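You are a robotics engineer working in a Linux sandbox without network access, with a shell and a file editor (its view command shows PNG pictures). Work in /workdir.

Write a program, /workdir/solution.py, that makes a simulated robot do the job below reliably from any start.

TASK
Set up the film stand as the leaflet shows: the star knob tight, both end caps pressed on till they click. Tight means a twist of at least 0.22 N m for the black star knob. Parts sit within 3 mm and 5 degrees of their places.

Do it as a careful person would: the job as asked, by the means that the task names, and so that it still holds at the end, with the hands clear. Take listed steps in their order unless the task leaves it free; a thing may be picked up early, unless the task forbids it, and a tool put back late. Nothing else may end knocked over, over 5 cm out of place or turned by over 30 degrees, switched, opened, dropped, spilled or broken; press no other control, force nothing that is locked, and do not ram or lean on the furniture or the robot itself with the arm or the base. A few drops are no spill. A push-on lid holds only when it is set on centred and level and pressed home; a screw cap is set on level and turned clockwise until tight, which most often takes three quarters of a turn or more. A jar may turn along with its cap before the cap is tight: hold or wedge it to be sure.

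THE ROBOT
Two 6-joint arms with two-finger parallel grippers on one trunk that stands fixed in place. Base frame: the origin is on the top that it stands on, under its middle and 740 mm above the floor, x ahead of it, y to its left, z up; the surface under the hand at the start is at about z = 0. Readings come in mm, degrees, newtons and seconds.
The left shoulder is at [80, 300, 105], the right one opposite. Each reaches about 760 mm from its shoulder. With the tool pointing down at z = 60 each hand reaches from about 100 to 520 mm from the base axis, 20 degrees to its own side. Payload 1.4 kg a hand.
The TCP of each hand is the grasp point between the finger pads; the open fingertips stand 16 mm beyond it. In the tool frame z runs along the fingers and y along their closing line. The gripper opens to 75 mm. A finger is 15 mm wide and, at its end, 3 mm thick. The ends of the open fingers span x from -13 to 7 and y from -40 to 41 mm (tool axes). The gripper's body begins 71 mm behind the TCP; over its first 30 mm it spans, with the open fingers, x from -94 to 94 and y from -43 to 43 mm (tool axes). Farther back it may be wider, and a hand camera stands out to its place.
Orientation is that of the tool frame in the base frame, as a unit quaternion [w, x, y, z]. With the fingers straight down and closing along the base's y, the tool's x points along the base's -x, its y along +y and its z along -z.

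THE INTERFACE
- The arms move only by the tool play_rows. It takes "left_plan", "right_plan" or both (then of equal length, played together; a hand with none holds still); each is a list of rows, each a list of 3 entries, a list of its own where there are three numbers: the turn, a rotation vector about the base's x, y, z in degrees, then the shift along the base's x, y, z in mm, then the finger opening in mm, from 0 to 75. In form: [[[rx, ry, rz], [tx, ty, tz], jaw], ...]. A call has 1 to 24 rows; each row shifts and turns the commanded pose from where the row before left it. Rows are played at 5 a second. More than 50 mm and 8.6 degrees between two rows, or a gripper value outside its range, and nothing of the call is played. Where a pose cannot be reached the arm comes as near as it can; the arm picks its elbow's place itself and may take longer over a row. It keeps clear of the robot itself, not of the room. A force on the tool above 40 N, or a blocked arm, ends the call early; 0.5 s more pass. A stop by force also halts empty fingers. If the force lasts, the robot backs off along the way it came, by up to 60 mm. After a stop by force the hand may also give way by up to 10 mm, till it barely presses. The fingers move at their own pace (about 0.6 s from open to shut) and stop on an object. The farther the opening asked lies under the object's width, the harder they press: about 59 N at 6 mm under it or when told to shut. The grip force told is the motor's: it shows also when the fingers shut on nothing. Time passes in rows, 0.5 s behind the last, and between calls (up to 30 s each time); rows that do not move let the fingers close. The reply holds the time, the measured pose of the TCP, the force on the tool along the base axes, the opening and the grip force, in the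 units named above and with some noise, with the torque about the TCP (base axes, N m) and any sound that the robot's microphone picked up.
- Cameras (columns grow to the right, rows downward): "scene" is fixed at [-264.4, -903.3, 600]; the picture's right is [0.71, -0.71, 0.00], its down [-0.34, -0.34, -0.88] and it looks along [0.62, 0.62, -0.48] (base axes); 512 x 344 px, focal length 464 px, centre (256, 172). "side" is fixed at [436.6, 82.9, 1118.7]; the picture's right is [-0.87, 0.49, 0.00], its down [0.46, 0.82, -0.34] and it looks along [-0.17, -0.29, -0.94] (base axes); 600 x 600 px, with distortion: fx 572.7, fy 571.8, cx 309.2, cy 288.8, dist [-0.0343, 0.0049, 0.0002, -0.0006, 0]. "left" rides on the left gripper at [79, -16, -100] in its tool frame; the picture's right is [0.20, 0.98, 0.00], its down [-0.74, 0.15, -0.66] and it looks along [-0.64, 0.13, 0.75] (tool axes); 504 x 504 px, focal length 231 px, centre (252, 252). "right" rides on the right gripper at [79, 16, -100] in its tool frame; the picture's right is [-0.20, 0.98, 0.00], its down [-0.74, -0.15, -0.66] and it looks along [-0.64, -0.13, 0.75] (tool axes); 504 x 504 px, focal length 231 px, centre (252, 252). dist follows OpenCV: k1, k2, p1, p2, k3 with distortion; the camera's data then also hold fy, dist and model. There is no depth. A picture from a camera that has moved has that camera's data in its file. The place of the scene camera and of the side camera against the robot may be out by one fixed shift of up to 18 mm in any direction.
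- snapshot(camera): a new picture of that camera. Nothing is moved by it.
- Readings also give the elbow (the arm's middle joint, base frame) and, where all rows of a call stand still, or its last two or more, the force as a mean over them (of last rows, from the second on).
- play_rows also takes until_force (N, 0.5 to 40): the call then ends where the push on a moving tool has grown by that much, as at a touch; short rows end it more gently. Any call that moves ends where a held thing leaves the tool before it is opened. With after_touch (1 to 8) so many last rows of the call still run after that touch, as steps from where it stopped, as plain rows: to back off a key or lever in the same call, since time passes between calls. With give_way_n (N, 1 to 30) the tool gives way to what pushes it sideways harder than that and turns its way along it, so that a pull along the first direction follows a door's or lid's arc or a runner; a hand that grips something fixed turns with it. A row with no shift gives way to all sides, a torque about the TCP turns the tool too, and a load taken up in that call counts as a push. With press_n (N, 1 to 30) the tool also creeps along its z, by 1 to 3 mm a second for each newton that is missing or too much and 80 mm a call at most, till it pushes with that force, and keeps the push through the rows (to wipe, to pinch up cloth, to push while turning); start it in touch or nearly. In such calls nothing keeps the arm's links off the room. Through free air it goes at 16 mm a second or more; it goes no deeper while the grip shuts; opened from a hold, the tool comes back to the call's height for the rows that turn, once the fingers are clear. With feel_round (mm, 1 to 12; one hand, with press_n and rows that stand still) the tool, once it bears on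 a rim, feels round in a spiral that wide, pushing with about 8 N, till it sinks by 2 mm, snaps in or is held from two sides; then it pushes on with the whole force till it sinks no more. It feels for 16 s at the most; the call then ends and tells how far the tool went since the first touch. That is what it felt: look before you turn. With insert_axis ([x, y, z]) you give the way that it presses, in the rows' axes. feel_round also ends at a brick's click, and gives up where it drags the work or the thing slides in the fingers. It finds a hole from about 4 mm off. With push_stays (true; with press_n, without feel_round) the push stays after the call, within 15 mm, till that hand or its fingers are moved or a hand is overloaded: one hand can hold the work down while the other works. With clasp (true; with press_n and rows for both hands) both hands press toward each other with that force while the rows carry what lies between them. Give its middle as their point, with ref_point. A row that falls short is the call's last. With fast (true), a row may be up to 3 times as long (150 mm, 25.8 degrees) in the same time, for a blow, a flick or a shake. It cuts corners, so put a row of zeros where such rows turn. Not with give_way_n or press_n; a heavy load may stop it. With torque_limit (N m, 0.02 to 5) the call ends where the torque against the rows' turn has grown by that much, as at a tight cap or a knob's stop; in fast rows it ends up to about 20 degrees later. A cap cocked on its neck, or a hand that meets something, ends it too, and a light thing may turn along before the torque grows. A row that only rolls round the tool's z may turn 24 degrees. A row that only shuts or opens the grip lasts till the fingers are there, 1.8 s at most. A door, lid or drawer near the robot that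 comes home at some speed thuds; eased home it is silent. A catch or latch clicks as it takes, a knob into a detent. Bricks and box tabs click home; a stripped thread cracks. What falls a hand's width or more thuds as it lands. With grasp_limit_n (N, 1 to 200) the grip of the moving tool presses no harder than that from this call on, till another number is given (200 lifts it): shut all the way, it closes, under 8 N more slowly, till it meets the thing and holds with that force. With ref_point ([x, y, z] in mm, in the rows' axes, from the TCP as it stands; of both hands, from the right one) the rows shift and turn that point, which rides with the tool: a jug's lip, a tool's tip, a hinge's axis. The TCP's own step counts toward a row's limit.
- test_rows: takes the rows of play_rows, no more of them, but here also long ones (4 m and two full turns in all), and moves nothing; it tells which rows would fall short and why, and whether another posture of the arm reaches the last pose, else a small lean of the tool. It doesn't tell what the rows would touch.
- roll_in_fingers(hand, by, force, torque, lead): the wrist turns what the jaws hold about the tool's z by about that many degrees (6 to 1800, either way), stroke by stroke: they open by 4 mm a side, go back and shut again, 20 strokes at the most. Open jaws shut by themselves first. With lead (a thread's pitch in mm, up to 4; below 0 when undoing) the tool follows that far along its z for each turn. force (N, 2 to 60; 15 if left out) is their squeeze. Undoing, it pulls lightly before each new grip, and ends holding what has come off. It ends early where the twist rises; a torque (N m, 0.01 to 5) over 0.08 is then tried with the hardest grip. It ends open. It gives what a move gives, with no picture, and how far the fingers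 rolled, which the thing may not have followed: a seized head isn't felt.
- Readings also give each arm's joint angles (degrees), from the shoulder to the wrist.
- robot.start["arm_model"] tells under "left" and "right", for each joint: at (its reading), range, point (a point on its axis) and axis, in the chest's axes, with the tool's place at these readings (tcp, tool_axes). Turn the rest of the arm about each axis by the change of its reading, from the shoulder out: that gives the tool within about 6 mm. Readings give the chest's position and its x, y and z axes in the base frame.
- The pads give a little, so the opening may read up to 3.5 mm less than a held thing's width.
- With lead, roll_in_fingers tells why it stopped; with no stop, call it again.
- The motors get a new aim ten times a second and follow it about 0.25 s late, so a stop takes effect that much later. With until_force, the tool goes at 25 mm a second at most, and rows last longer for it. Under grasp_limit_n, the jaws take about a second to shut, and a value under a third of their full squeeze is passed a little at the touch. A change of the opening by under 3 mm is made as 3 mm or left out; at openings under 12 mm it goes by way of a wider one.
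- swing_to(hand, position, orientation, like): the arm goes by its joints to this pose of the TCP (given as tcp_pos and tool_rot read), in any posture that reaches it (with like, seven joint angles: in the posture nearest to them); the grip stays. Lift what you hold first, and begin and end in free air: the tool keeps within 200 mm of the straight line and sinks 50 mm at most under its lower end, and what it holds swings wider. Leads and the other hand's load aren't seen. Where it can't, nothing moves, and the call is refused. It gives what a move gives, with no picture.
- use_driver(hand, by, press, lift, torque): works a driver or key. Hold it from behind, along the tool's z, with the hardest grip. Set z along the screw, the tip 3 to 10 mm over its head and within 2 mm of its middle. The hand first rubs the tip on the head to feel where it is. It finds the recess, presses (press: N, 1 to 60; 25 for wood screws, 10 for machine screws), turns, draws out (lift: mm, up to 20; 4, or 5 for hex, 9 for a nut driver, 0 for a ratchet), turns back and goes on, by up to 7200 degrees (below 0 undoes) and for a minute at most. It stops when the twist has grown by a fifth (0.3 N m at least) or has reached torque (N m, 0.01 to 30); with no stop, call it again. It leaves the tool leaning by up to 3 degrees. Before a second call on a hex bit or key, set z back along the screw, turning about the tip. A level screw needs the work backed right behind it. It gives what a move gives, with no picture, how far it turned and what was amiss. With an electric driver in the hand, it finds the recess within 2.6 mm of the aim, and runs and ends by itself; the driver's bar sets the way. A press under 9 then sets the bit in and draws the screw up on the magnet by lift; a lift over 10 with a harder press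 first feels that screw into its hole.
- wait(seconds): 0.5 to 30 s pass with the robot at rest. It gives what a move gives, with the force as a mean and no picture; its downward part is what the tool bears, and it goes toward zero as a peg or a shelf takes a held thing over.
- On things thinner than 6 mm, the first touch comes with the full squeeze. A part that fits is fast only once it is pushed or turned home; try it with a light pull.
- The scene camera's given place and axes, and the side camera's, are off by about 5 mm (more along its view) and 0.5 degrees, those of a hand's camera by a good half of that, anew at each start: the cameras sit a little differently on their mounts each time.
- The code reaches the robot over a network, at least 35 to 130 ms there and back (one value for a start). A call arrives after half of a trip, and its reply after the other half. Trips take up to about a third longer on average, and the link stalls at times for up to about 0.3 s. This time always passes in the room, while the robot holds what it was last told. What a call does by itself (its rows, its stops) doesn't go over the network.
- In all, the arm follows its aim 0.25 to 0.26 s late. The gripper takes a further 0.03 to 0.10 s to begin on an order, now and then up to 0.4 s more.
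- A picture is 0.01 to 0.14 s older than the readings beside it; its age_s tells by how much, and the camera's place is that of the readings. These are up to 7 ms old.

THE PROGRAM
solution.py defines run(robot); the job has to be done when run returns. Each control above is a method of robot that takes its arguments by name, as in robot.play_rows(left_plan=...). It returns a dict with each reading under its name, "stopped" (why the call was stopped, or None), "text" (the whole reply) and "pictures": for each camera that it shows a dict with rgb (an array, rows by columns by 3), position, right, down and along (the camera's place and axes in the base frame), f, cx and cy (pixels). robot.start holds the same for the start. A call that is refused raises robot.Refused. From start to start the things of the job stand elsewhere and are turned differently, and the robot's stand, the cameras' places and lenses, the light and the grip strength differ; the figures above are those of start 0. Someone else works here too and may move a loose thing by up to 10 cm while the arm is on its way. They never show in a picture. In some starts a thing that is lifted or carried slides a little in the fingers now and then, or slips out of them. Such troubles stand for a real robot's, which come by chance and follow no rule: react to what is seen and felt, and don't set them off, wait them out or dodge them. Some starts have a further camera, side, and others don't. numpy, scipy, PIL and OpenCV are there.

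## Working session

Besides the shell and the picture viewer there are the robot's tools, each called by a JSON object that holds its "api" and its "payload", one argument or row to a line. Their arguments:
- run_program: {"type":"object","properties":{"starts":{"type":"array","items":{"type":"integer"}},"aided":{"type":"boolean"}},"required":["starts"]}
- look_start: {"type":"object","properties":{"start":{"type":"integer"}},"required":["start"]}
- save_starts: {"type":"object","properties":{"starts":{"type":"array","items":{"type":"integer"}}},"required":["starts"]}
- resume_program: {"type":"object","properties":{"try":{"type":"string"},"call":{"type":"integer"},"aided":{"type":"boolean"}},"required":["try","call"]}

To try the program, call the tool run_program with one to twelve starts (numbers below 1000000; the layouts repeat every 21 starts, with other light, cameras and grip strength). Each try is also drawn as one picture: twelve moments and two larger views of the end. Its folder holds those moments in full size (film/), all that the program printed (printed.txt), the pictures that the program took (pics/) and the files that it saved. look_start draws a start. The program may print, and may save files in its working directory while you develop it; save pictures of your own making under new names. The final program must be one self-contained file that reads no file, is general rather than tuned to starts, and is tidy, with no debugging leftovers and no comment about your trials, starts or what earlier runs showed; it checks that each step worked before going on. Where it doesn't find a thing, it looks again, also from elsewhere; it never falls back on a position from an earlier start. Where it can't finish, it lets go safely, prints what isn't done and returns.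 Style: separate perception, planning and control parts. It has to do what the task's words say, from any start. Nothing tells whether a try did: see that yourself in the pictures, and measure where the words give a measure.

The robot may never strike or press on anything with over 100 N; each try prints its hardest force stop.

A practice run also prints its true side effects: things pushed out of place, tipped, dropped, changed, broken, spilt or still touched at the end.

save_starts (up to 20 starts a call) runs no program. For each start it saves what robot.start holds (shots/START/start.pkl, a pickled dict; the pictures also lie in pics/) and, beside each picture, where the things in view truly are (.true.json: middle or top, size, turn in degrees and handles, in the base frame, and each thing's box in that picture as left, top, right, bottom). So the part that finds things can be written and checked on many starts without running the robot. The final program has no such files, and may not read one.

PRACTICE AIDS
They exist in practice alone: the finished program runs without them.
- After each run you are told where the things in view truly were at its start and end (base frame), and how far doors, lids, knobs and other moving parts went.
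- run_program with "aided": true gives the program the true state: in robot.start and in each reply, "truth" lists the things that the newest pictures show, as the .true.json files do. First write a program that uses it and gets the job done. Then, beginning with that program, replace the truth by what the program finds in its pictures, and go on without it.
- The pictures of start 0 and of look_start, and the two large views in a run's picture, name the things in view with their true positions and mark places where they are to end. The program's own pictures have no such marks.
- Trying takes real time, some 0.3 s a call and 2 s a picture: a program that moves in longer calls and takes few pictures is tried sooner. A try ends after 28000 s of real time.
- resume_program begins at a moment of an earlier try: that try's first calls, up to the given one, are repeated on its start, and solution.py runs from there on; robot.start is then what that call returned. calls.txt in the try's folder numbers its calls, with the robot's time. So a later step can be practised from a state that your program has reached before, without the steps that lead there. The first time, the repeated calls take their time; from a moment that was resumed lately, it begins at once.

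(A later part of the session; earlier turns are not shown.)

```bash
cd /workdir && cat src/s4_scene.py
```

```text
# ======================================================================================
# Perception: calibration and the state of the table
# ======================================================================================

class Calibration:
    """A Kalman filter over the errors of both arms and the poses of some things.

    An arm's errors are six joint offsets, a shift of the whole arm and a nudge of its camera.
    The joint offsets turn the tool but do not shift it at the arm's home posture.
    """

    HOME = vec(0, 25, 72, 83, 0, 0)
    ARM_ERRORS = spread(1, 0.7, 0.7, 2.7, 1.5, 1.5, 2, 2.5, 2.5, 2.3, 2.3, 2.3, 0.25, 0.25, 0.25)
    PICTURE_ERRORS = spread(0.06, 0.08, 0.06, 0.06, 0.06, 0.06, 0.1, 0.1, 0.1, 0.1, 0.1, 0.1, 0.03, 0.03, 0.03)
    SHAPE_ERRORS = spread(0.2, 0.2, 0.2, 0.15, 0.15, 0.15)

    def __init__(self):
        self.errors = {hand: np.zeros(15) for hand in HANDS}
        self.things = []
        self.cov = block_diag(self.ARM_ERRORS, self.ARM_ERRORS)

    def offset(self, hand, errors):
        read, true = forward(hand, [self.HOME, self.HOME + errors[:6]])[:, :3, 3]
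        return shift(read - true + errors[6:9])

    def links(self, hand, joints, extra=0):
        """Where the arm's links truly are at these readings."""
        errors = self.errors[hand] + extra
        offset = self.offset(hand, errors)
        return [offset @ link for link in link_poses(hand, joints + errors[:6])]

    def tool(self, hand, joints):
        return self.links(hand, joints)[3]

    def joints(self, hand, poses, margin=2.0):
        """The readings at which the tool truly has these poses; NaN where out of reach."""
        errors = self.errors[hand]
        joints = solve_joints(hand, inverse(self.offset(hand, errors)) @ poses) - errors[:6]
        return within_limits(hand, joints, margin)

    def camera(self, picture, extra=0):
        mount = nudge(CAMERA_MOUNT[picture.hand], (self.errors[picture.hand] + extra)[9:])
        return self.links(picture.hand, picture.joints, extra)[3] @ mount

    def span(self, owner):
        if owner in HANDS:
            return slice(0, 15) if owner == "left" else slice(15, 30)
        first = 30 + 6 * self.things.index(owner)
        return slice(first, first + 6)

    def track(self, thing, cov):
        """Starts to follow a thing from its present pose: the stand for good, a part in place of the last."""
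        self.things = self.things[:1] + [thing]
        size = self.span(thing).start
        self.cov = block_diag(self.cov[:size, :size], cov)

    def slopes(self, picture, pose):
        """How a pose seems to move in a picture with each of the arm's errors."""
        camera = self.camera(picture)
        return np.array([difference(camera @ inverse(self.camera(picture, step)) @ pose, pose)
                         for step in np.eye(15) * 0.01]).T * 100

    def doubt(self, picture, pose, thing=None, in_hand=False):
        """How a pose as seen in a picture depends on the filter's state, and its covariance."""
        slopes = self.slopes(picture, pose)
        if in_hand:
            slopes[:, :9] = 0
        rows = np.zeros((6, len(self.cov)))
        rows[:, self.span(picture.hand)] = slopes
        if thing:
            rows[:, self.span(thing)] = np.eye(6)
        return rows, rows @ self.cov @ rows.T + slopes @ self.PICTURE_ERRORS @ slopes.T + self.SHAPE_ERRORS

    def learn(self, rows, cov, pose, fit):
        """Takes in a fit that was made from the prior (pose, cov), unless it is far-fetched."""
        step, weights = difference(fit.pose, pose), np.linalg.inv(cov)
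        if step @ weights @ step > 40:
            return False
        gain = self.cov @ rows.T @ weights
        change = gain @ step
        self.cov = self.cov - gain @ (cov - fit.cov) @ gain.T
        for hand in HANDS:
            self.errors[hand] += change[self.span(hand)]
        for thing in self.things:
            thing.pose = nudge(thing.pose, change[self.span(thing)])
        return True


def table_tone(pictures):
    """The table's greenness and warmth in a camera: the commonest tone among the pale greens."""
    tones = np.vstack([picture.tones[:220:4, ::4].reshape(-1, 3) for picture in pictures])
    tones = tones[(tones[:, 0] > np.log(70)) & (tones[:, 1] > 0.1) & (tones[:, 1] < 0.25), 1:]
    tone = np.median(tones, 0) if len(tones) else vec(0.155, 0.02)
    for _ in range(3):
        near = tones[np.all(np.abs(tones - tone) < (0.03, 0.06), 1)]
        tone = np.median(near, 0) if len(near) else tone
    return tone


class Scene:
    """What is known of the table: the stand, the leaflet, the wall, the parts and the free room."""

    def __init__(self):
        self.calibration = Calibration()
        self.tones = {}
        self.stand = self.leaflet = self.wall = None
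        self.things = []
        self.traces = []

    def view(self, picture, without=(), held=()):
        """A picture with all that may hide things in it; held things come as (kind, pose in the tool)."""
        tool, jaw = self.calibration.tool(picture.hand, picture.joints), round(picture.jaw)
        screens = [(fingers(jaw), tool, 1.2), (palm(jaw), tool, 2.0), (ROBOT_FEET, np.eye(4), 0.0)]
        screens += [(kind.shape, tool @ pose, 1.5) for kind, pose in held]
        if self.leaflet and self.leaflet not in without:
            screens.append((LEAFLET_BULK, self.leaflet.pose, 2.0))
        screens += [(thing.kind.shape, thing.pose, 1.0) for thing in [self.stand] + self.things
                    if thing and thing not in without]
        return View(picture, self.calibration.camera(picture), self.tones[picture.hand], screens)

    def calibrate_on_fingers(self, picture):
        tool, jaw = self.calibration.tool(picture.hand, picture.joints), round(picture.jaw, 1)
        view = View(picture, self.calibration.camera(picture), self.tones[picture.hand], [(palm(round(jaw)), tool, 2.0)])
        rows, cov = self.calibration.doubt(picture, tool, in_hand=True)
        fit = fit_pose(view, fingers(jaw), "black", tool, cov)
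        return fit.support > 0.5 and self.calibration.learn(rows, cov, tool, fit)

    def observe(self, picture, thing, held=(), least=0.3):
        """Refines a tracked thing and the calibration by a picture. Gives the fit if it is sound."""
        view = self.view(picture, without=[thing], held=held)
        if view.open_to(thing.inside).mean() < 0.1:
            return None
        rows, cov = self.calibration.doubt(picture, thing.pose, thing)
        fit = fit_pose(view, thing.kind.shape, thing.kind.colour, thing.pose, cov)
        if fit.quality < least or fit.count < 25:
            return None
        seen = inverse(view.camera) @ fit.pose
        if not self.calibration.learn(rows, cov, thing.pose, fit):
            return None
        fit.pose = self.calibration.camera(picture) @ seen
        return fit

    def check(self, picture, thing, cov):
        """Fits a thing near its believed pose; None if too little of it can be seen."""
        view = self.view(picture, without=[thing])
        fit = fit_pose(view, thing.kind.shape, thing.kind.colour, thing.pose,
                       cov + self.calibration.doubt(picture, thing.pose)[1])
        return fit if fit.count >= 20 and fit.share > 0.3 else None

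    def review(self, picture, but=None):
        """Corrects the places of the loose things near the camera, and forgets those that are gone."""
        for thing in [t for t in self.things if not t.fitted and t is not but]:
            if self.range_to(picture, thing.middle) > 330:
                continue
            fit = self.check(picture, thing, spread(3, 3, 0.3, 0.1, 0.1, 3 if thing.shows_yaw else 0.1))
            if fit and fit.share > 0.7 and fit.quality > 0.55:
                thing.pose = fit.pose
                self.settle(thing)
            elif fit and fit.share > 0.7 and fit.tint < 0.12:
                self.lose(thing, thing.place)

    def lose(self, thing, where):
        """Notes that a thing's place is no longer known, and where to look for it first."""
        self.things = [other for other in self.things if other is not thing]
        self.traces.append(where)

    def see_load(self, picture, kind, pose):
        """Finds a held thing near its believed pose in the tool, or farther off if it has slid."""
        view, tool = self.view(picture), self.calibration.tool(picture.hand, picture.joints)
        axes = block_diag(tool[:3, :3], tool[:3, :3])
        doubt = self.calibration.doubt(picture, tool @ pose, in_hand=True)[1]
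        firm, slid = (fit_pose(view, kind.shape, kind.colour, tool @ pose, axes @ play @ axes.T + doubt)
                      for play in (spread(1.5, 0.3, 1.5, 0.4, 1.5, 0.4), spread(6, 0.5, 6, 1, 8, 1)))
        fit = slid if slid.quality > firm.quality + 0.1 else firm
        return fit if fit.quality > 0.3 else None

    def sight(self, picture, points, without=()):
        """How well a picture shows each point, from 0 to 1."""
        view = self.view(picture, without)
        return view.open_to(points) * np.minimum(1, (280 / norm(points - view.camera[:3, 3])) ** 2)

    def find_stand(self, pictures):
        """Tries each patch of blue as the stand, and calibrates both arms on the best."""
        best = Fit(None, None)
        for picture in pictures:
            view = self.view(picture)
            count, labels = cv2.connectedComponents(cv2.erode(view.mask("blue"), None).astype(np.uint8))
            for label in np.flatnonzero(np.bincount(labels.ravel())[1:] > 1200) + 1:
                points = view.ground(np.argwhere(labels == label)[::5, ::-1].astype(float), 11)
                middle, sides, yaw = cv2.minAreaRect(points[:, :2].astype(np.float32))
                if not (90 < min(sides) < 170 and 170 < max(sides) < 290 and norm(vec(*middle)) < 750):
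                    continue
                for half_turn in (0, 180):
                    pose = shift(*middle, 0) @ turn(2, yaw + half_turn + 90 * (sides[0] > sides[1]))
                    cov = self.calibration.doubt(picture, pose)[1] + spread(8, 8, 1, 0.1, 0.1, 3)
                    fit = fit_pose(view, STAND.shape, "blue", pose, cov)
                    if fit.quality * fit.share > best.quality * best.share:
                        best, best_picture = fit, picture
        if best.quality * best.share < 0.45:
            return False
        self.stand = Thing(STAND, shift(*best.pose[:2, 3], 0) @ turn(2, heading(best.pose[:, 0])))
        self.calibration.track(self.stand, spread(15, 15, 0.2, 0.05, 0.05, 3))
        for picture in sorted(pictures, key=lambda p: (p is not best_picture, self.range_to(p, self.stand.place))):
            if self.view(picture, [self.stand]).open_to(apply(self.stand.pose, STAND.shape.corners[:8])).mean() > 0.45:
                self.observe(picture, self.stand, least=0.55)
        return True

    def range_to(self, picture, point):
        return norm(self.calibration.camera(picture)[:3, 3] - point)

    def find_leaflet(self, pictures):
        """The leaflet stands behind the stand; its paper must fill the board in all pictures."""
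        views = [self.view(picture) for picture in pictures]
        spans = np.linspace(-0.98, 0.98, 12), np.linspace(0.02, 0.98, 9)
        board = np.array([(210 * u, -96 + 139 * v, 265 * v) for u in spans[0] for v in spans[1]])
        fringe = np.array([(u, -96 + 139 * v, 265 * v) for u in (-228, 228) for v in spans[1]]
                          + [(210 * u, y, z) for u in spans[0] for y, z in ((-112, 0), (52, 280))])

        def agreement(poses):
            total = 0
            for view in views:
                paper = cv2.morphologyEx(view.mask("paper"), cv2.MORPH_CLOSE, np.ones((9, 9)))[:260] * 2 - 1
                paper = cv2.copyMakeBorder(paper[1:, 1:], 1, 1, 1, 1, cv2.BORDER_CONSTANT)
                total = total + sample(paper, view.pixels(apply(poses, board))).mean(1)
                total = total - 0.5 * sample(np.maximum(paper, 0), view.pixels(apply(poses, fringe))).mean(1)
            return total

        pose, random = self.stand.pose @ shift(260, 0, 0) @ turn(2, -90), np.random.default_rng(0)
        for scatter in (60, 25, 10, 4):
            poses = np.array([nudge(pose, step * scatter * vec(1, 1, 0, 0, 0, 0.15))
                              for step in random.standard_normal((500, 6))] + [pose])
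            pose = poses[agreement(poses).argmax()]
        fits = [fit_pose(view, LEAFLET.shape, "paper", pose, spread(6, 6, 1, 0.3, 0.3, 1.5)) for view in views]
        fits = [fit for fit in fits if fit.quality > 0.35 and fit.share > 0.4]
        step = np.median([difference(fit.pose, pose) for fit in fits] or np.zeros((1, 6)), 0)
        self.leaflet = Thing(LEAFLET, nudge(pose, step * vec(1, 1, 0, 0, 0, 1)))

    def seeds(self, view, kind):
        """Places where a patch of a kind's colour, not yet accounted for, suggests such a thing."""
        pixels = np.argwhere(cv2.morphologyEx(view.mask(kind.colour), cv2.MORPH_OPEN, np.ones((2, 2)))[::2, ::2])
        pixels = pixels[:, ::-1] * 2.0
        points = view.ground(pixels, kind.height * 0.6)
        near = (norm(points - view.camera[:3, 3]) < 700) & self.near_table(points)
        pixels, points = pixels[near], points[near]
        keep = view.open_to(points) & view.open_to(view.ground(pixels, 0.3 * kind.height + 13))
        patches = np.zeros(view.picture.rgb.shape[:2], np.uint8)[::2, ::2].copy()
        patches[tuple(pixels[keep, ::-1].astype(int).T // 2)] = 1
        count, labels = cv2.connectedComponents(patches)
        for label in range(1, count):
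            patch = np.argwhere(labels == label)[:, ::-1] * 2.0
            if len(patch) < 4:
                continue
            middle = view.ground(patch.mean(0), kind.height * 0.6)
            outline = view.pixels(kind.shape.corners + middle * (1, 1, 0))
            ratio = 4 * len(patch) / cv2.contourArea(cv2.convexHull(outline.astype(np.float32)))
            if 0.25 < ratio < 1.7:
                yield view.ground(patch, kind.height * 0.6)
            elif 1.7 <= ratio < 8:
                groups = kmeans2(patch, patch[np.linspace(0, len(patch) - 1, round(ratio)).astype(int)], minit="matrix")[1]
                yield from (view.ground(patch[groups == group], kind.height * 0.6) for group in np.unique(groups))

    def near_table(self, points):
        """Within the arms' reach and this side of the wall."""
        reach = np.min([norm((points - arm_base(hand))[..., :2]) for hand in HANDS], 0)
        return (reach < 780) & (points[..., 0] > -120) & (self.wall_distance(points) > 10)

    def wall_distance(self, points):
        return self.wall - points @ self.stand.pose[:3, 0]

    def floor_height(self, thing):
        """The height of what a thing rests on: the plate, the holder, the tie bar or the table."""
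        floors = {STAND: 12.0, HOLDER: 12.0, TIE_BAR: 10.0} if thing.upright else {STAND: 12.0}
        for other in [self.stand] + self.things:
            if other.kind in floors and other.kind is not thing.kind and not other.fitted:
                x, y, _ = apply(inverse(other.pose), thing.middle)
                if other.kind.shape.solids[0].distance(vec(x, y, 5)) < 0:
                    return floors[other.kind]
        return 0.0

    def settle(self, thing):
        """Sets a thing's pose to the nearest in which it can rest."""
        rest = min(thing.kind.rests, key=lambda pose: abs(pose[2, 2] - thing.pose[2, 2]))
        yaw = heading(thing.pose[:, 0] if abs(rest[2, 2]) > 0.9 else thing.pose[:, 2])
        rested = Thing(thing.kind, turn(2, yaw) @ rest)
        thing.pose = shift(*(thing.middle - rested.middle)[:2], self.floor_height(thing)) @ rested.pose

    def guesses(self, kind, points):
        """Poses, with their covariances, in which a thing may rest where the points are."""
        middle = points.mean(0) * (1, 1, 0)
        yaw = heading(np.linalg.svd(points[:, :2] - middle[:2], full_matrices=False)[2][0])
        doubt = 4 + 0.2 * max(kind.shape.radius, kind.height / 2)
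        for rest in kind.rests:
            thing = Thing(kind, shift(middle) @ turn(2, yaw) @ rest)
            yield (raised(thing.pose, self.floor_height(thing)),
                   spread(doubt, doubt, 2.5, 0.3, 0.3, 20 if thing.shows_yaw else 0.3))

    def confirm(self, kind, pose, views):
        """Follows a guess through the views, nearest first. Gives the thing, rated by its best views."""
        thing, marks, weights = Thing(kind, pose), [0.0], [600.0 ** -2 / 4]
        cov = spread(3, 3, 2, 0.3, 0.3, 4 if thing.shows_yaw else 0.3)
        for view in sorted(views, key=lambda v: norm(v.camera[:3, 3] - pose[:3, 3])):
            if len(marks) > 5 or view.open_to(thing.inside).mean() < 0.6:
                continue
            blur = self.calibration.doubt(view.picture, thing.pose)[1] * 0.3 + spread(1, 1, 0.5, 0.1, 0.1, 0.3)
            fit = fit_pose(view, kind.shape, kind.colour, thing.pose, cov + blur)
            marks.append(fit.quality)
            weights.append(norm(view.camera[:3, 3] - pose[:3, 3]) ** -2)
            if fit.quality > 0.5:
                gain = cov @ np.linalg.inv(cov + blur)
                thing.pose = nudge(thing.pose, gain @ difference(fit.pose, thing.pose))
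                cov = cov - gain @ (cov + blur - fit.cov) @ gain.T
        afloat = abs(thing.bottom - self.floor_height(thing))
        thing.quality = np.average(marks, weights=weights) - 0.012 * afloat - 0.05 * (not thing.upright)
        return thing

    def candidates(self, kind, fresh, views):
        found = []
        for view in fresh:
            for points in self.seeds(view, kind):
                for pose, cov in self.guesses(kind, points):
                    if any(norm(t.middle - Thing(kind, pose).middle) < 15 and t.quality > 0.65 for t in found):
                        continue
                    fit = fit_pose(view, kind.shape, kind.colour, pose, cov)
                    if fit.quality > 0.5 and fit.share > 0.5 and not any(
                            norm(t.place - fit.pose[:3, 3]) < 4 for t in found):
                        found.append(self.confirm(kind, fit.pose, views))
        return found

    def missing(self):
        return [kind for kind in LOOSE_KINDS if sum(t.kind is kind for t in self.things) < kind.count]

    def find_parts(self, fresh, pictures=None):
        """Looks in the fresh pictures for all that is missing, and confirms it in all the pictures.

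        What is found first hides its pixels from a second round.
        """
        pictures = pictures or fresh
        for least in (0.62, 0.5)[:2 * bool(self.missing())]:
            views = [self.view(picture) for picture in pictures]
            found = [thing for kind in self.missing() for thing in self.candidates(kind, views[-len(fresh):], views)]
            for thing in sorted(found, key=lambda t: -t.quality):
                if thing.quality < least or thing.kind not in self.missing() or any(map(thing.overlaps, self.things)):
                    continue
                if any(other.kind.colour == thing.kind.colour for other in self.things):
                    thing = self.confirm(thing.kind, thing.pose, [self.view(picture) for picture in pictures])
                if thing.quality > least:
                    self.things.append(thing)
            for thing in self.things:
                if not thing.fitted:
                    self.settle(thing)

    def map_table(self, pictures):
        """Notes where bare table is seen, and from that how far off the wall is."""
        self.cells = np.stack(np.meshgrid(np.arange(-150, 950, 5.0), np.arange(-900, 900, 5.0), [0.0],
                                          indexing="ij"), -1)[:, :, 0]
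        self.bare = np.zeros(self.cells.shape[:2], bool)
        for picture in pictures:
            view = self.view(picture)
            seen = sample(cv2.erode(view.mask("table"), None), view.pixels(self.cells)) > 0.9
            seen &= (norm(self.cells - view.camera[:3, 3]) < 800) & picture.inside(view.pixels(self.cells))
            self.bare |= seen
        patches = ndimage.label(ndimage.binary_opening(self.bare, iterations=2))[0]
        main = patches == np.bincount(patches[patches > 0]).argmax()
        self.wall = np.percentile(self.cells[main] @ self.stand.pose[:3, 0], 99.8)
```

```bash
cd /workdir && cat src/s5_planning.py src/s6_control.py
```

```text
# ======================================================================================
# Planning: grips, free ways and places to set things down
# ======================================================================================

def perch(yaw, roll):
    """A drawn-in posture in which the hand is high above everything."""
    return vec(yaw, -25, 88, 86, 0, roll)


REST = perch(0, 0)


def nearest_hand(point):
    return min(HANDS, key=lambda hand: norm(arm_base(hand) - point))


def grip_pose(kind, tilt):
    """The tool in a thing's frame as it holds the thing with its fingers leaning by tilt."""
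    pose = tool_pose(np.zeros(3), 0, tilt)
    on_axis, *corners = apply(pose, np.array([(1 + tilt / 15, 0, 16), (-4.4, 0, 16), (6, 0, 16)]))
    return shift(-on_axis[0], 0, kind.tips - min(corner[2] for corner in corners)) @ pose


def opening(kind):
    return min(75.0, round(kind.width + 17))


def arm_balls(links):
    """Centres and radii of balls that cover an arm down to its gripper."""
    centres = [apply(link, np.array(balls, float)[:, :3]) for link, balls in zip(links, ARM_BALLS)]
    return np.concatenate(centres, -2), vec(*(ball[3] for balls in ARM_BALLS for ball in balls))


@lru_cache(maxsize=None)
def hand_points(hand, jaw):
    """Points on the hand in the tool's frame, each with the room that it wants round it."""
    parts = ((fingers(jaw).skin(4), 0), (palm(jaw).skin(10), 3), (hand_camera(hand).skin(10), 5))
    return np.vstack([points for points, _ in parts]), np.concatenate([[room] * len(points) for points, room in parts])


@dataclass(eq=False)
class Load:
    """A thing in a hand, and its pose in the tool's frame."""
    thing: Thing
    pose: np.ndarray


@dataclass
class Option:
    """A pose of the tool at which it takes or leaves a thing, reached straight down from `lift` above."""
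    cost: float
    pose: np.ndarray
    lift: float


@dataclass
class Seat:
    """Where a thing is to go: from `rise` above, let go at most `slide` above, with room to turn by `twist`."""
    pose: np.ndarray
    rise: float = 30.0
    slide: float = 0.0
    twist: float = 0.0
    most_tilt: float = 90.0


@dataclass
class Transfer:
    cost: float
    hand: str
    thing: Thing
    seat: Seat
    pick: Option
    place: Option


def cheapest(ways):
    return min(filter(None, ways), key=lambda way: way.cost, default=None)


class Planner:
    """Plans for one arm at a time, while the other is at rest."""

    TILTS = (0, 8, 16, 24, 32, 40, 46)
    STANDING_UP_TILT = 58
    PICK_LIFT = 50
    LEAST_GAP, FREE_GAP, TRAVEL_HEIGHT = 2.5, 14.0, 85.0

    def __init__(self, scene):
        self.scene, self.calibration = scene, scene.calibration

    # ---------------------------------------------------------------- room round the arm

    def obstacles(self, without):
        scene = self.scene
        shapes = [(ROBOT_FEET, np.eye(4)), (LEAFLET_BULK, scene.leaflet.pose)]
        shapes += [(t.kind.shape, t.pose) for t in [scene.stand] + scene.things if t not in without]
        return [(solid, pose) for shape, pose in shapes for solid in shape.solids]

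    def gaps(self, hand, joints, jaw, load=None, without=(), close=False):
        """The room round the arm in each posture. Close work may come right down to what lies under it."""
        links = self.calibration.links(hand, joints)
        local, wanted = hand_points(hand, round(jaw))
        if load:
            skin = apply(load.pose, load.thing.kind.shape.skin(6))
            local, wanted = np.vstack([local, skin]), np.r_[wanted, np.ones(len(skin))]
        centres, radii = arm_balls(links)
        points = np.concatenate([apply(links[3], local), centres[:, 4:]], 1).astype(np.float32)
        wanted = np.r_[wanted, radii[4:] + 5]
        lowest = (points[..., 2] - wanted).min(1)
        gaps = np.where(close & (lowest > 1), 50.0, lowest)
        gaps = np.minimum(gaps, (self.scene.wall_distance(points) - wanted - 10).min(1))
        low, high = points.min(1) - 90, points.max(1) + 90
        for solid, pose in self.obstacles(without):
            corners = apply(pose, solid.corners)
            first, last = corners.min(0), corners.max(0)
            rows = np.flatnonzero(np.all((high > first) & (low < last), 1) & ~(close & (lowest > last[2] + 1)))
            beyond = np.maximum(first - points[rows], points[rows] - last).max(-1) - wanted
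            row, column = np.nonzero(beyond < 25)
            distance = solid.distance(apply(inverse(pose), points[rows[row], column])) - wanted[column]
            np.minimum.at(gaps, rows[row], np.maximum(distance, beyond[row, column]))
        own = norm(points[:, :len(local), None] - centres[:, None, :4]) - radii[:4]
        return np.minimum(np.minimum(gaps, own.min((1, 2)) - 5), self.gaps_to_other_arm(hand, points, wanted))

    def gaps_to_other_arm(self, hand, points, wanted):
        links = self.calibration.links(next(other for other in HANDS if other != hand), REST)
        centres, radii = arm_balls(links)
        centres = np.vstack([centres, apply(links[3], np.array([(-35, 0, -50), (79, 0, -100)]))])
        step = np.r_[0:points.shape[1] - 11:12, points.shape[1] - 11:points.shape[1]]
        return (norm(points[:, step, None] - centres) - wanted[step, None] - np.r_[radii, 90, 45] - 25).min((1, 2))

    def route(self, hand, start, goal, jaw, load=None):
        """Postures that lead the arm to the goal through free air, high above the table if it can be; or None."""
        ends = np.array([start, goal])
        end_gaps, end_places = self.gaps(hand, ends, jaw, load), forward(hand, ends)[:, :3, 3]
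        height = self.TRAVEL_HEIGHT + 16 + (load.thing.kind.tips if load else 0)
        random = np.random.default_rng(0)

        def free(a, b, climb):
            line = np.linspace(a, b, int(np.abs(b - a).max() / 2.5) + 2)
            offsets = forward(hand, line)[:, None, :3, 3] - end_places
            floor = np.minimum(height, (end_places[:, 2] + climb * norm(offsets[..., :2])).min(1) - 4)
            if climb and np.any(offsets[:, 0, 2] + end_places[0, 2] < floor):
                return False
            wanted = np.minimum(self.FREE_GAP, (end_gaps - 1.5 + 0.15 * np.maximum(norm(offsets) - 40, 0)).min(1))
            return np.all(self.gaps(hand, line, jaw, load) >= wanted)

        def exits(joints, climb, scatter):
            tool = self.calibration.tool(hand, joints)
            ways = [[joints]] + [[joints, self.calibration.joints(hand, raised(tool, up))] for up in (35, 80)]
            ways = [way for way in ways if np.isfinite(way).all()]
            for way, share in itertools.product(list(ways), (0.3, 0.6, 1.0)):
                high = way[-1] + share * (perch(joints[0], joints[5]) - way[-1])
                ways.append(way + [within_limits(hand, high + scatter * random.normal(0, (12, 9, 12, 15, 9, 25)), 1)])
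            return [way for way in ways if np.isfinite(way).all() and all(
                free(a, b, climb) for a, b in zip(way, way[1:]))]

        if free(start, goal, 0.6):
            return [goal]
        for climb, scatter in ((0.6, 0), (0, 0), (0, 1), (0, 1), (0, 2)):
            pairs = itertools.product(exits(start, climb, scatter), exits(goal, climb, scatter))
            for out, back in sorted(pairs, key=lambda p: np.abs(np.diff(p[0] + p[1][::-1], axis=0)).max(1).sum())[:40]:
                if free(out[-1], back[-1], climb):
                    return out[1:] + back[::-1]
        return None

    # ---------------------------------------------------------------- grips

    def rate(self, hand, poses, heights, jaw, without):
        """The cost of working at each of the tool's poses, raised by each height; infinite where it can't be."""
        joints = self.calibration.joints(hand, np.array([raised(poses, height) for height in heights]))
        reached = np.isfinite(joints).all(-1) & np.isfinite(joints[-1]).all(-1)
        costs = np.full(reached.shape, np.inf)
        if reached.any():
            joints = joints[reached]
            gaps = self.gaps(hand, joints, jaw, without=without, close=True)
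            low, high = JOINT_LIMITS[hand]
            strain = np.maximum(0, 1 - np.minimum(joints - low, high - joints) / 10).sum(1)
            cost = 16 / np.clip(gaps, 1, 16) + strain + np.abs(joints[:, 4]) / 60 + np.abs(joints[:, 5]) / 200
            costs[reached] = np.where(gaps > self.LEAST_GAP, cost, np.inf)
        return costs

    def rate_picks(self, hand, thing, poses, without=()):
        return self.rate(hand, poses, (0, 14, 30, self.PICK_LIFT), opening(thing.kind), (thing, *without)).max(0)

    def pick(self, hand, thing, hold, without=()):
        """The best way to take a thing so that the tool has the pose `hold` in its frame, or None."""
        kind = thing.kind
        ends = [thing.pose] + [thing.pose @ shift(0, 0, kind.height) @ turn(0, 180)] * (not thing.upright)
        poses = np.concatenate([end @ turn(2, np.arange(0, 360, kind.symmetry or 15)) for end in ends]) @ hold
        poses = poses[(np.abs(poses[:, 2, 1]) < 0.1) & (poses[:, 2, 2] < -0.4)]
        costs = self.rate_picks(hand, thing, poses, without)
        return Option(costs.min(), poses[costs.argmin()], self.PICK_LIFT) if np.isfinite(costs).any() else None

    def place(self, hand, thing, hold, seat, without=()):
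        """The best way to bring a held thing to its seat, or None."""
        kind = thing.kind
        poses = seat.pose @ turn(2, np.arange(0, 360, 180 if kind is TIE_BAR else 15)) @ hold
        drops = np.arange(0, seat.slide + 1, 5.0)
        heights = np.r_[drops, np.linspace(drops[-1], seat.rise + 2, 5)[1:]]
        costs = self.rate(hand, poses, heights, opening(kind), (thing, *without))
        turns = [np.roll(costs, step, 1) for step in range(round(seat.twist / 15) + 1)]
        costs[:-1] = np.max(turns, 0)[:-1]
        costs = np.maximum.accumulate(costs[::-1])[::-1][:len(drops)] + drops[:, None] / 8
        if not np.isfinite(costs).any():
            return None
        drop, best = np.unravel_index(costs.argmin(), costs.shape)
        return Option(costs[drop, best], raised(poses[best], drops[drop]), seat.rise - drops[drop])

    def transfer(self, thing, seat, without=()):
        """The best way for one hand to take a thing to its seat, or None."""
        ways = []
        for hand, tilt in itertools.product(HANDS, self.TILTS if thing.upright else [self.STANDING_UP_TILT]):
            hold = grip_pose(thing.kind, tilt)
            pick = tilt <= seat.most_tilt and self.pick(hand, thing, hold, without)
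            place = pick and self.place(hand, thing, hold, seat, without)
            if place:
                ways.append(Transfer(pick.cost + place.cost + ((tilt - 8) / 14) ** 2, hand, thing, seat, pick, place))
        return cheapest(ways)

    # ---------------------------------------------------------------- detours

    def free_seats(self, thing, hands):
        """Bare places amid the things and the robot's feet, those first that are roomy and handy for the hands."""
        scene = self.scene
        cells = scene.cells[::4, ::4][ndimage.binary_erosion(scene.bare, iterations=3)[::4, ::4]]
        obstacles = self.obstacles([thing])
        known = np.vstack([apply(pose, solid.corners) for solid, pose in obstacles])
        planes = ConvexHull(known[known[:, 2] < 15, :2]).equations
        cells = cells[(cells[:, :2] @ planes[:, :2].T + planes[:, 2]).max(1) < -40]
        room = np.min([solid.distance(apply(inverse(pose), cells + 5 * UP)) for solid, pose in obstacles], 0)
        room -= thing.kind.shape.radius
        costs = 100 / np.clip(room, 1, 100) + sum(
            ((norm(cells - arm_base(hand) * (1, 1, 0)) - 370) / 110) ** 2 for hand in hands)
        costs[(room < 20) | (norm(cells - thing.place) < 60)] = np.inf
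        while np.isfinite(costs).any():
            cell = cells[costs.argmin()]
            costs[norm(cells - cell) < 50] = np.inf
            between = np.mean([bearing(hand, cell) for hand in hands])
            for yaw in (between, between + 90)[:1 + (thing.kind is TIE_BAR)]:
                yield Seat(shift(cell) @ turn(2, yaw))

    def parking(self, thing, seat=None, without=()):
        """A transfer to a free place on the table, from which the thing can go on to its seat if one is given."""
        hands = [nearest_hand(thing.place), nearest_hand((seat or thing).pose[:3, 3])]
        ways = []
        for stop in itertools.islice(self.free_seats(thing, hands), 16):
            first = self.transfer(thing, stop, without)
            second = first and seat and self.transfer(Thing(thing.kind, stop.pose), seat, (thing, *without))
            if second or (first and not seat):
                ways.append(replace(first, cost=first.cost + (second.cost if second else 0)))
            if len(ways) == 3:
                break
        return cheapest(ways)

    def next_transfer(self, things, seat):
        """What to do next to get one of the things to the seat: take it there, park it, or clear its way."""
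        def best(without=()):
            direct = cheapest(self.transfer(thing, seat, without) for thing in things)
            return direct or cheapest(self.parking(thing, seat, without) for thing in things)

        def nearness(other):
            return min(norm(other.place - point) for point in [seat.pose[:3, 3]] + [thing.place for thing in things])

        way = best()
        others = [t for t in self.scene.things if not t.fitted and t.kind is not HOLDER and t not in things]
        for other in sorted(others, key=nearness)[:3]:
            way = way or (best([other]) and self.parking(other))
        return way

    def set_aside(self, hand, load):
        """A free seat for a held thing and the way to it, or None."""
        for stop in itertools.islice(self.free_seats(load.thing, [hand]), 16):
            place = self.place(hand, load.thing, inverse(load.pose), stop)
            if place:
                return stop, place
        return None

    # ---------------------------------------------------------------- looking

    def lookouts(self, hand):
        """Postures high above the table from which to look for things."""
        postures = np.array([(yaw, *stretch, 0, roll) for yaw in range(-90, 91, 18) for roll in (-108, -60, 60, 108)
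                             for stretch in ((-25, 88, 86), (0, 80, 75), (20, 60, 70))], float)
        return postures[self.gaps(hand, postures, 75) > 20]

    def best_views(self, pictures, points, weights, without=()):
        """Orders pictures not yet taken by how much they would show of the weighted points."""
        def rough(picture):
            local = apply(inverse(self.calibration.camera(picture)), points)
            pixels = picture.pixels(local)
            return (picture.inside(pixels, 20) & (pixels[:, 1] < 270)) @ (weights / np.maximum(norm(local), 280) ** 2)

        return sorted(sorted(pictures, key=rough)[-12:], key=lambda p: -self.scene.sight(p, points, without) @ weights)


# ======================================================================================
# Control: moving one arm
# ======================================================================================

class Stuck(Exception):
    """The job can't be finished."""


class Setback(Exception):
    """A step did not go as planned; it may be tried again after a fresh look."""


class Slip(Setback):
    """A held thing has left the fingers."""


def pose_of(position, rotation):
    pose = shift(vec(*position))
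    pose[:3, :3] = rotation.as_matrix()
    return pose


def camera_of(data):
    return pose_of(data["position"], Rotation.from_matrix(np.array([data["right"], data["down"], data["along"]]).T))


class Arm:
    """Moves one arm. All moves start from the readings, so that what the joints give is made up."""

    def __init__(self, robot, hand, calibration):
        self.robot, self.hand, self.calibration = robot, hand, calibration
        self.load, self.clicked = None, False
        self.read(robot.start)
        self.jaw, self.lens = self.width, robot.start["pictures"][hand]
        self.mount = inverse(self.reading) @ camera_of(self.lens)

    def read(self, reply):
        w, x, y, z = reply[f"{self.hand}_tool_rot"]
        self.reading = pose_of(reply[f"{self.hand}_tcp_pos"], Rotation.from_quat([x, y, z, w]))
        self.joints = solve_joints(self.hand, self.reading)
        self.width, self.twist = reply[f"{self.hand}_gripper_width"], reply[f"{self.hand}_moment"][2]
        self.clicked |= any(sound in reply["text"] for sound in ("snap", "click"))
        self.stopped = reply.get("stopped")

    @property
    def tool(self):
        return self.calibration.tool(self.hand, self.joints)

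    def picture(self, reply=None):
        data = (reply or self.robot.snapshot(camera=self.hand))["pictures"][self.hand]
        return Picture(self.hand, data, solve_joints(self.hand, camera_of(data) @ inverse(self.mount)), self.width)

    def blank_picture(self, joints):
        """Stands in for the picture that the camera would take in another posture."""
        return Picture(self.hand, self.lens, joints, self.width)

    def send(self, rows, **options):
        try:
            self.read(self.robot.play_rows(**{f"{self.hand}_plan": rows}, **options))
        except self.robot.Refused as refusal:
            raise Setback(f"a move of the {self.hand} arm was refused ({refusal})") from refusal

    def play(self, poses, rest=1, **options):
        """Plays rows through poses as the readings give them. Tells whether nothing stopped it."""
        rows, still = [], [[0, 0, 0], [0, 0, 0], float(min(self.jaw, 75))]
        for before, after in zip([self.reading] + poses, poses):
            step = difference(after, before)
            parts = int(max(norm(step[:3]) / 49, norm(step[3:]) / 8.5)) + 1
            rows += [[(step[3:] / parts).tolist(), (step[:3] / parts).tolist(), still[2]]] * parts
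        rows += [still] * rest
        for first in range(0, len(rows), 24):
            self.send(rows[first:first + 24], **options)
            stopped = self.stopped
            if self.load and self.width < self.load.thing.kind.width - 5:
                self.send([still] * 3)
                if self.width < 5:
                    raise Slip(f"the {self.load.thing.kind.name} slipped out of the fingers")
            if stopped:
                return False
        return True

    def follow(self, postures):
        """Goes through free air from posture to posture, more slowly with a load."""
        poses, stride = [], 28.0 if self.load else 42.0
        for a, b in zip([self.joints] + postures, postures):
            line = forward(self.hand, np.linspace(a, b, 60))
            steps = np.abs([difference(after, before) for before, after in zip(line, line[1:])])
            length = np.r_[0, np.cumsum(np.maximum(norm(steps[:, :3]) / stride, norm(steps[:, 3:]) / 8))]
            shares = np.interp(np.linspace(0, length[-1], int(length[-1]) + 2), length, np.linspace(0, 1, 60))
            poses += list(forward(self.hand, a + np.r_[shares[1:], 1][:, None] * (b - a)))
        if not self.play(poses, rest=0):
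            raise Setback(f"the {self.hand} arm was stopped on its way")
        if norm(self.reading[:3, 3] - poses[-1][:3, 3]) > 15:
            raise Setback(f"the {self.hand} arm fell short")

    def reaches(self, pose):
        return np.isfinite(self.calibration.joints(self.hand, pose, margin=-1.0)).all()

    def as_read(self, pose):
        if not self.reaches(pose):
            raise Setback(f"a pose is out of the {self.hand} arm's reach")
        return forward(self.hand, self.calibration.joints(self.hand, pose, margin=-1.0))

    def glide(self, pose, stride=15.0, **options):
        """Moves the tool straight to a true pose. Tells whether nothing stopped it."""
        step = difference(self.as_read(pose), self.reading)
        count = int(max(norm(step[:3]) / stride, norm(step[3:]) / 6)) + 1
        return self.play([nudge(self.reading, step * k / count) for k in range(1, count + 1)], **options)

    def rise(self, height, **options):
        """Lifts the tool straight up by that much, or by as much of it as the arm can."""
        heights = [up for up in np.linspace(0, height, 21) if self.reaches(raised(self.tool, up))]
        return bool(heights) and self.glide(raised(self.tool, heights[-1]), **options)

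    def trace(self, poses, **options):
        """Moves the tool through true poses. Tells whether nothing stopped it."""
        return self.play([self.as_read(pose) for pose in poses], **options)

    def press(self, force, **options):
        self.play([], rest=8, press_n=force, insert_axis=[0, 0, -1], **options)

    def grip(self, jaw):
        self.jaw = jaw
        self.play([], rest=2)
```

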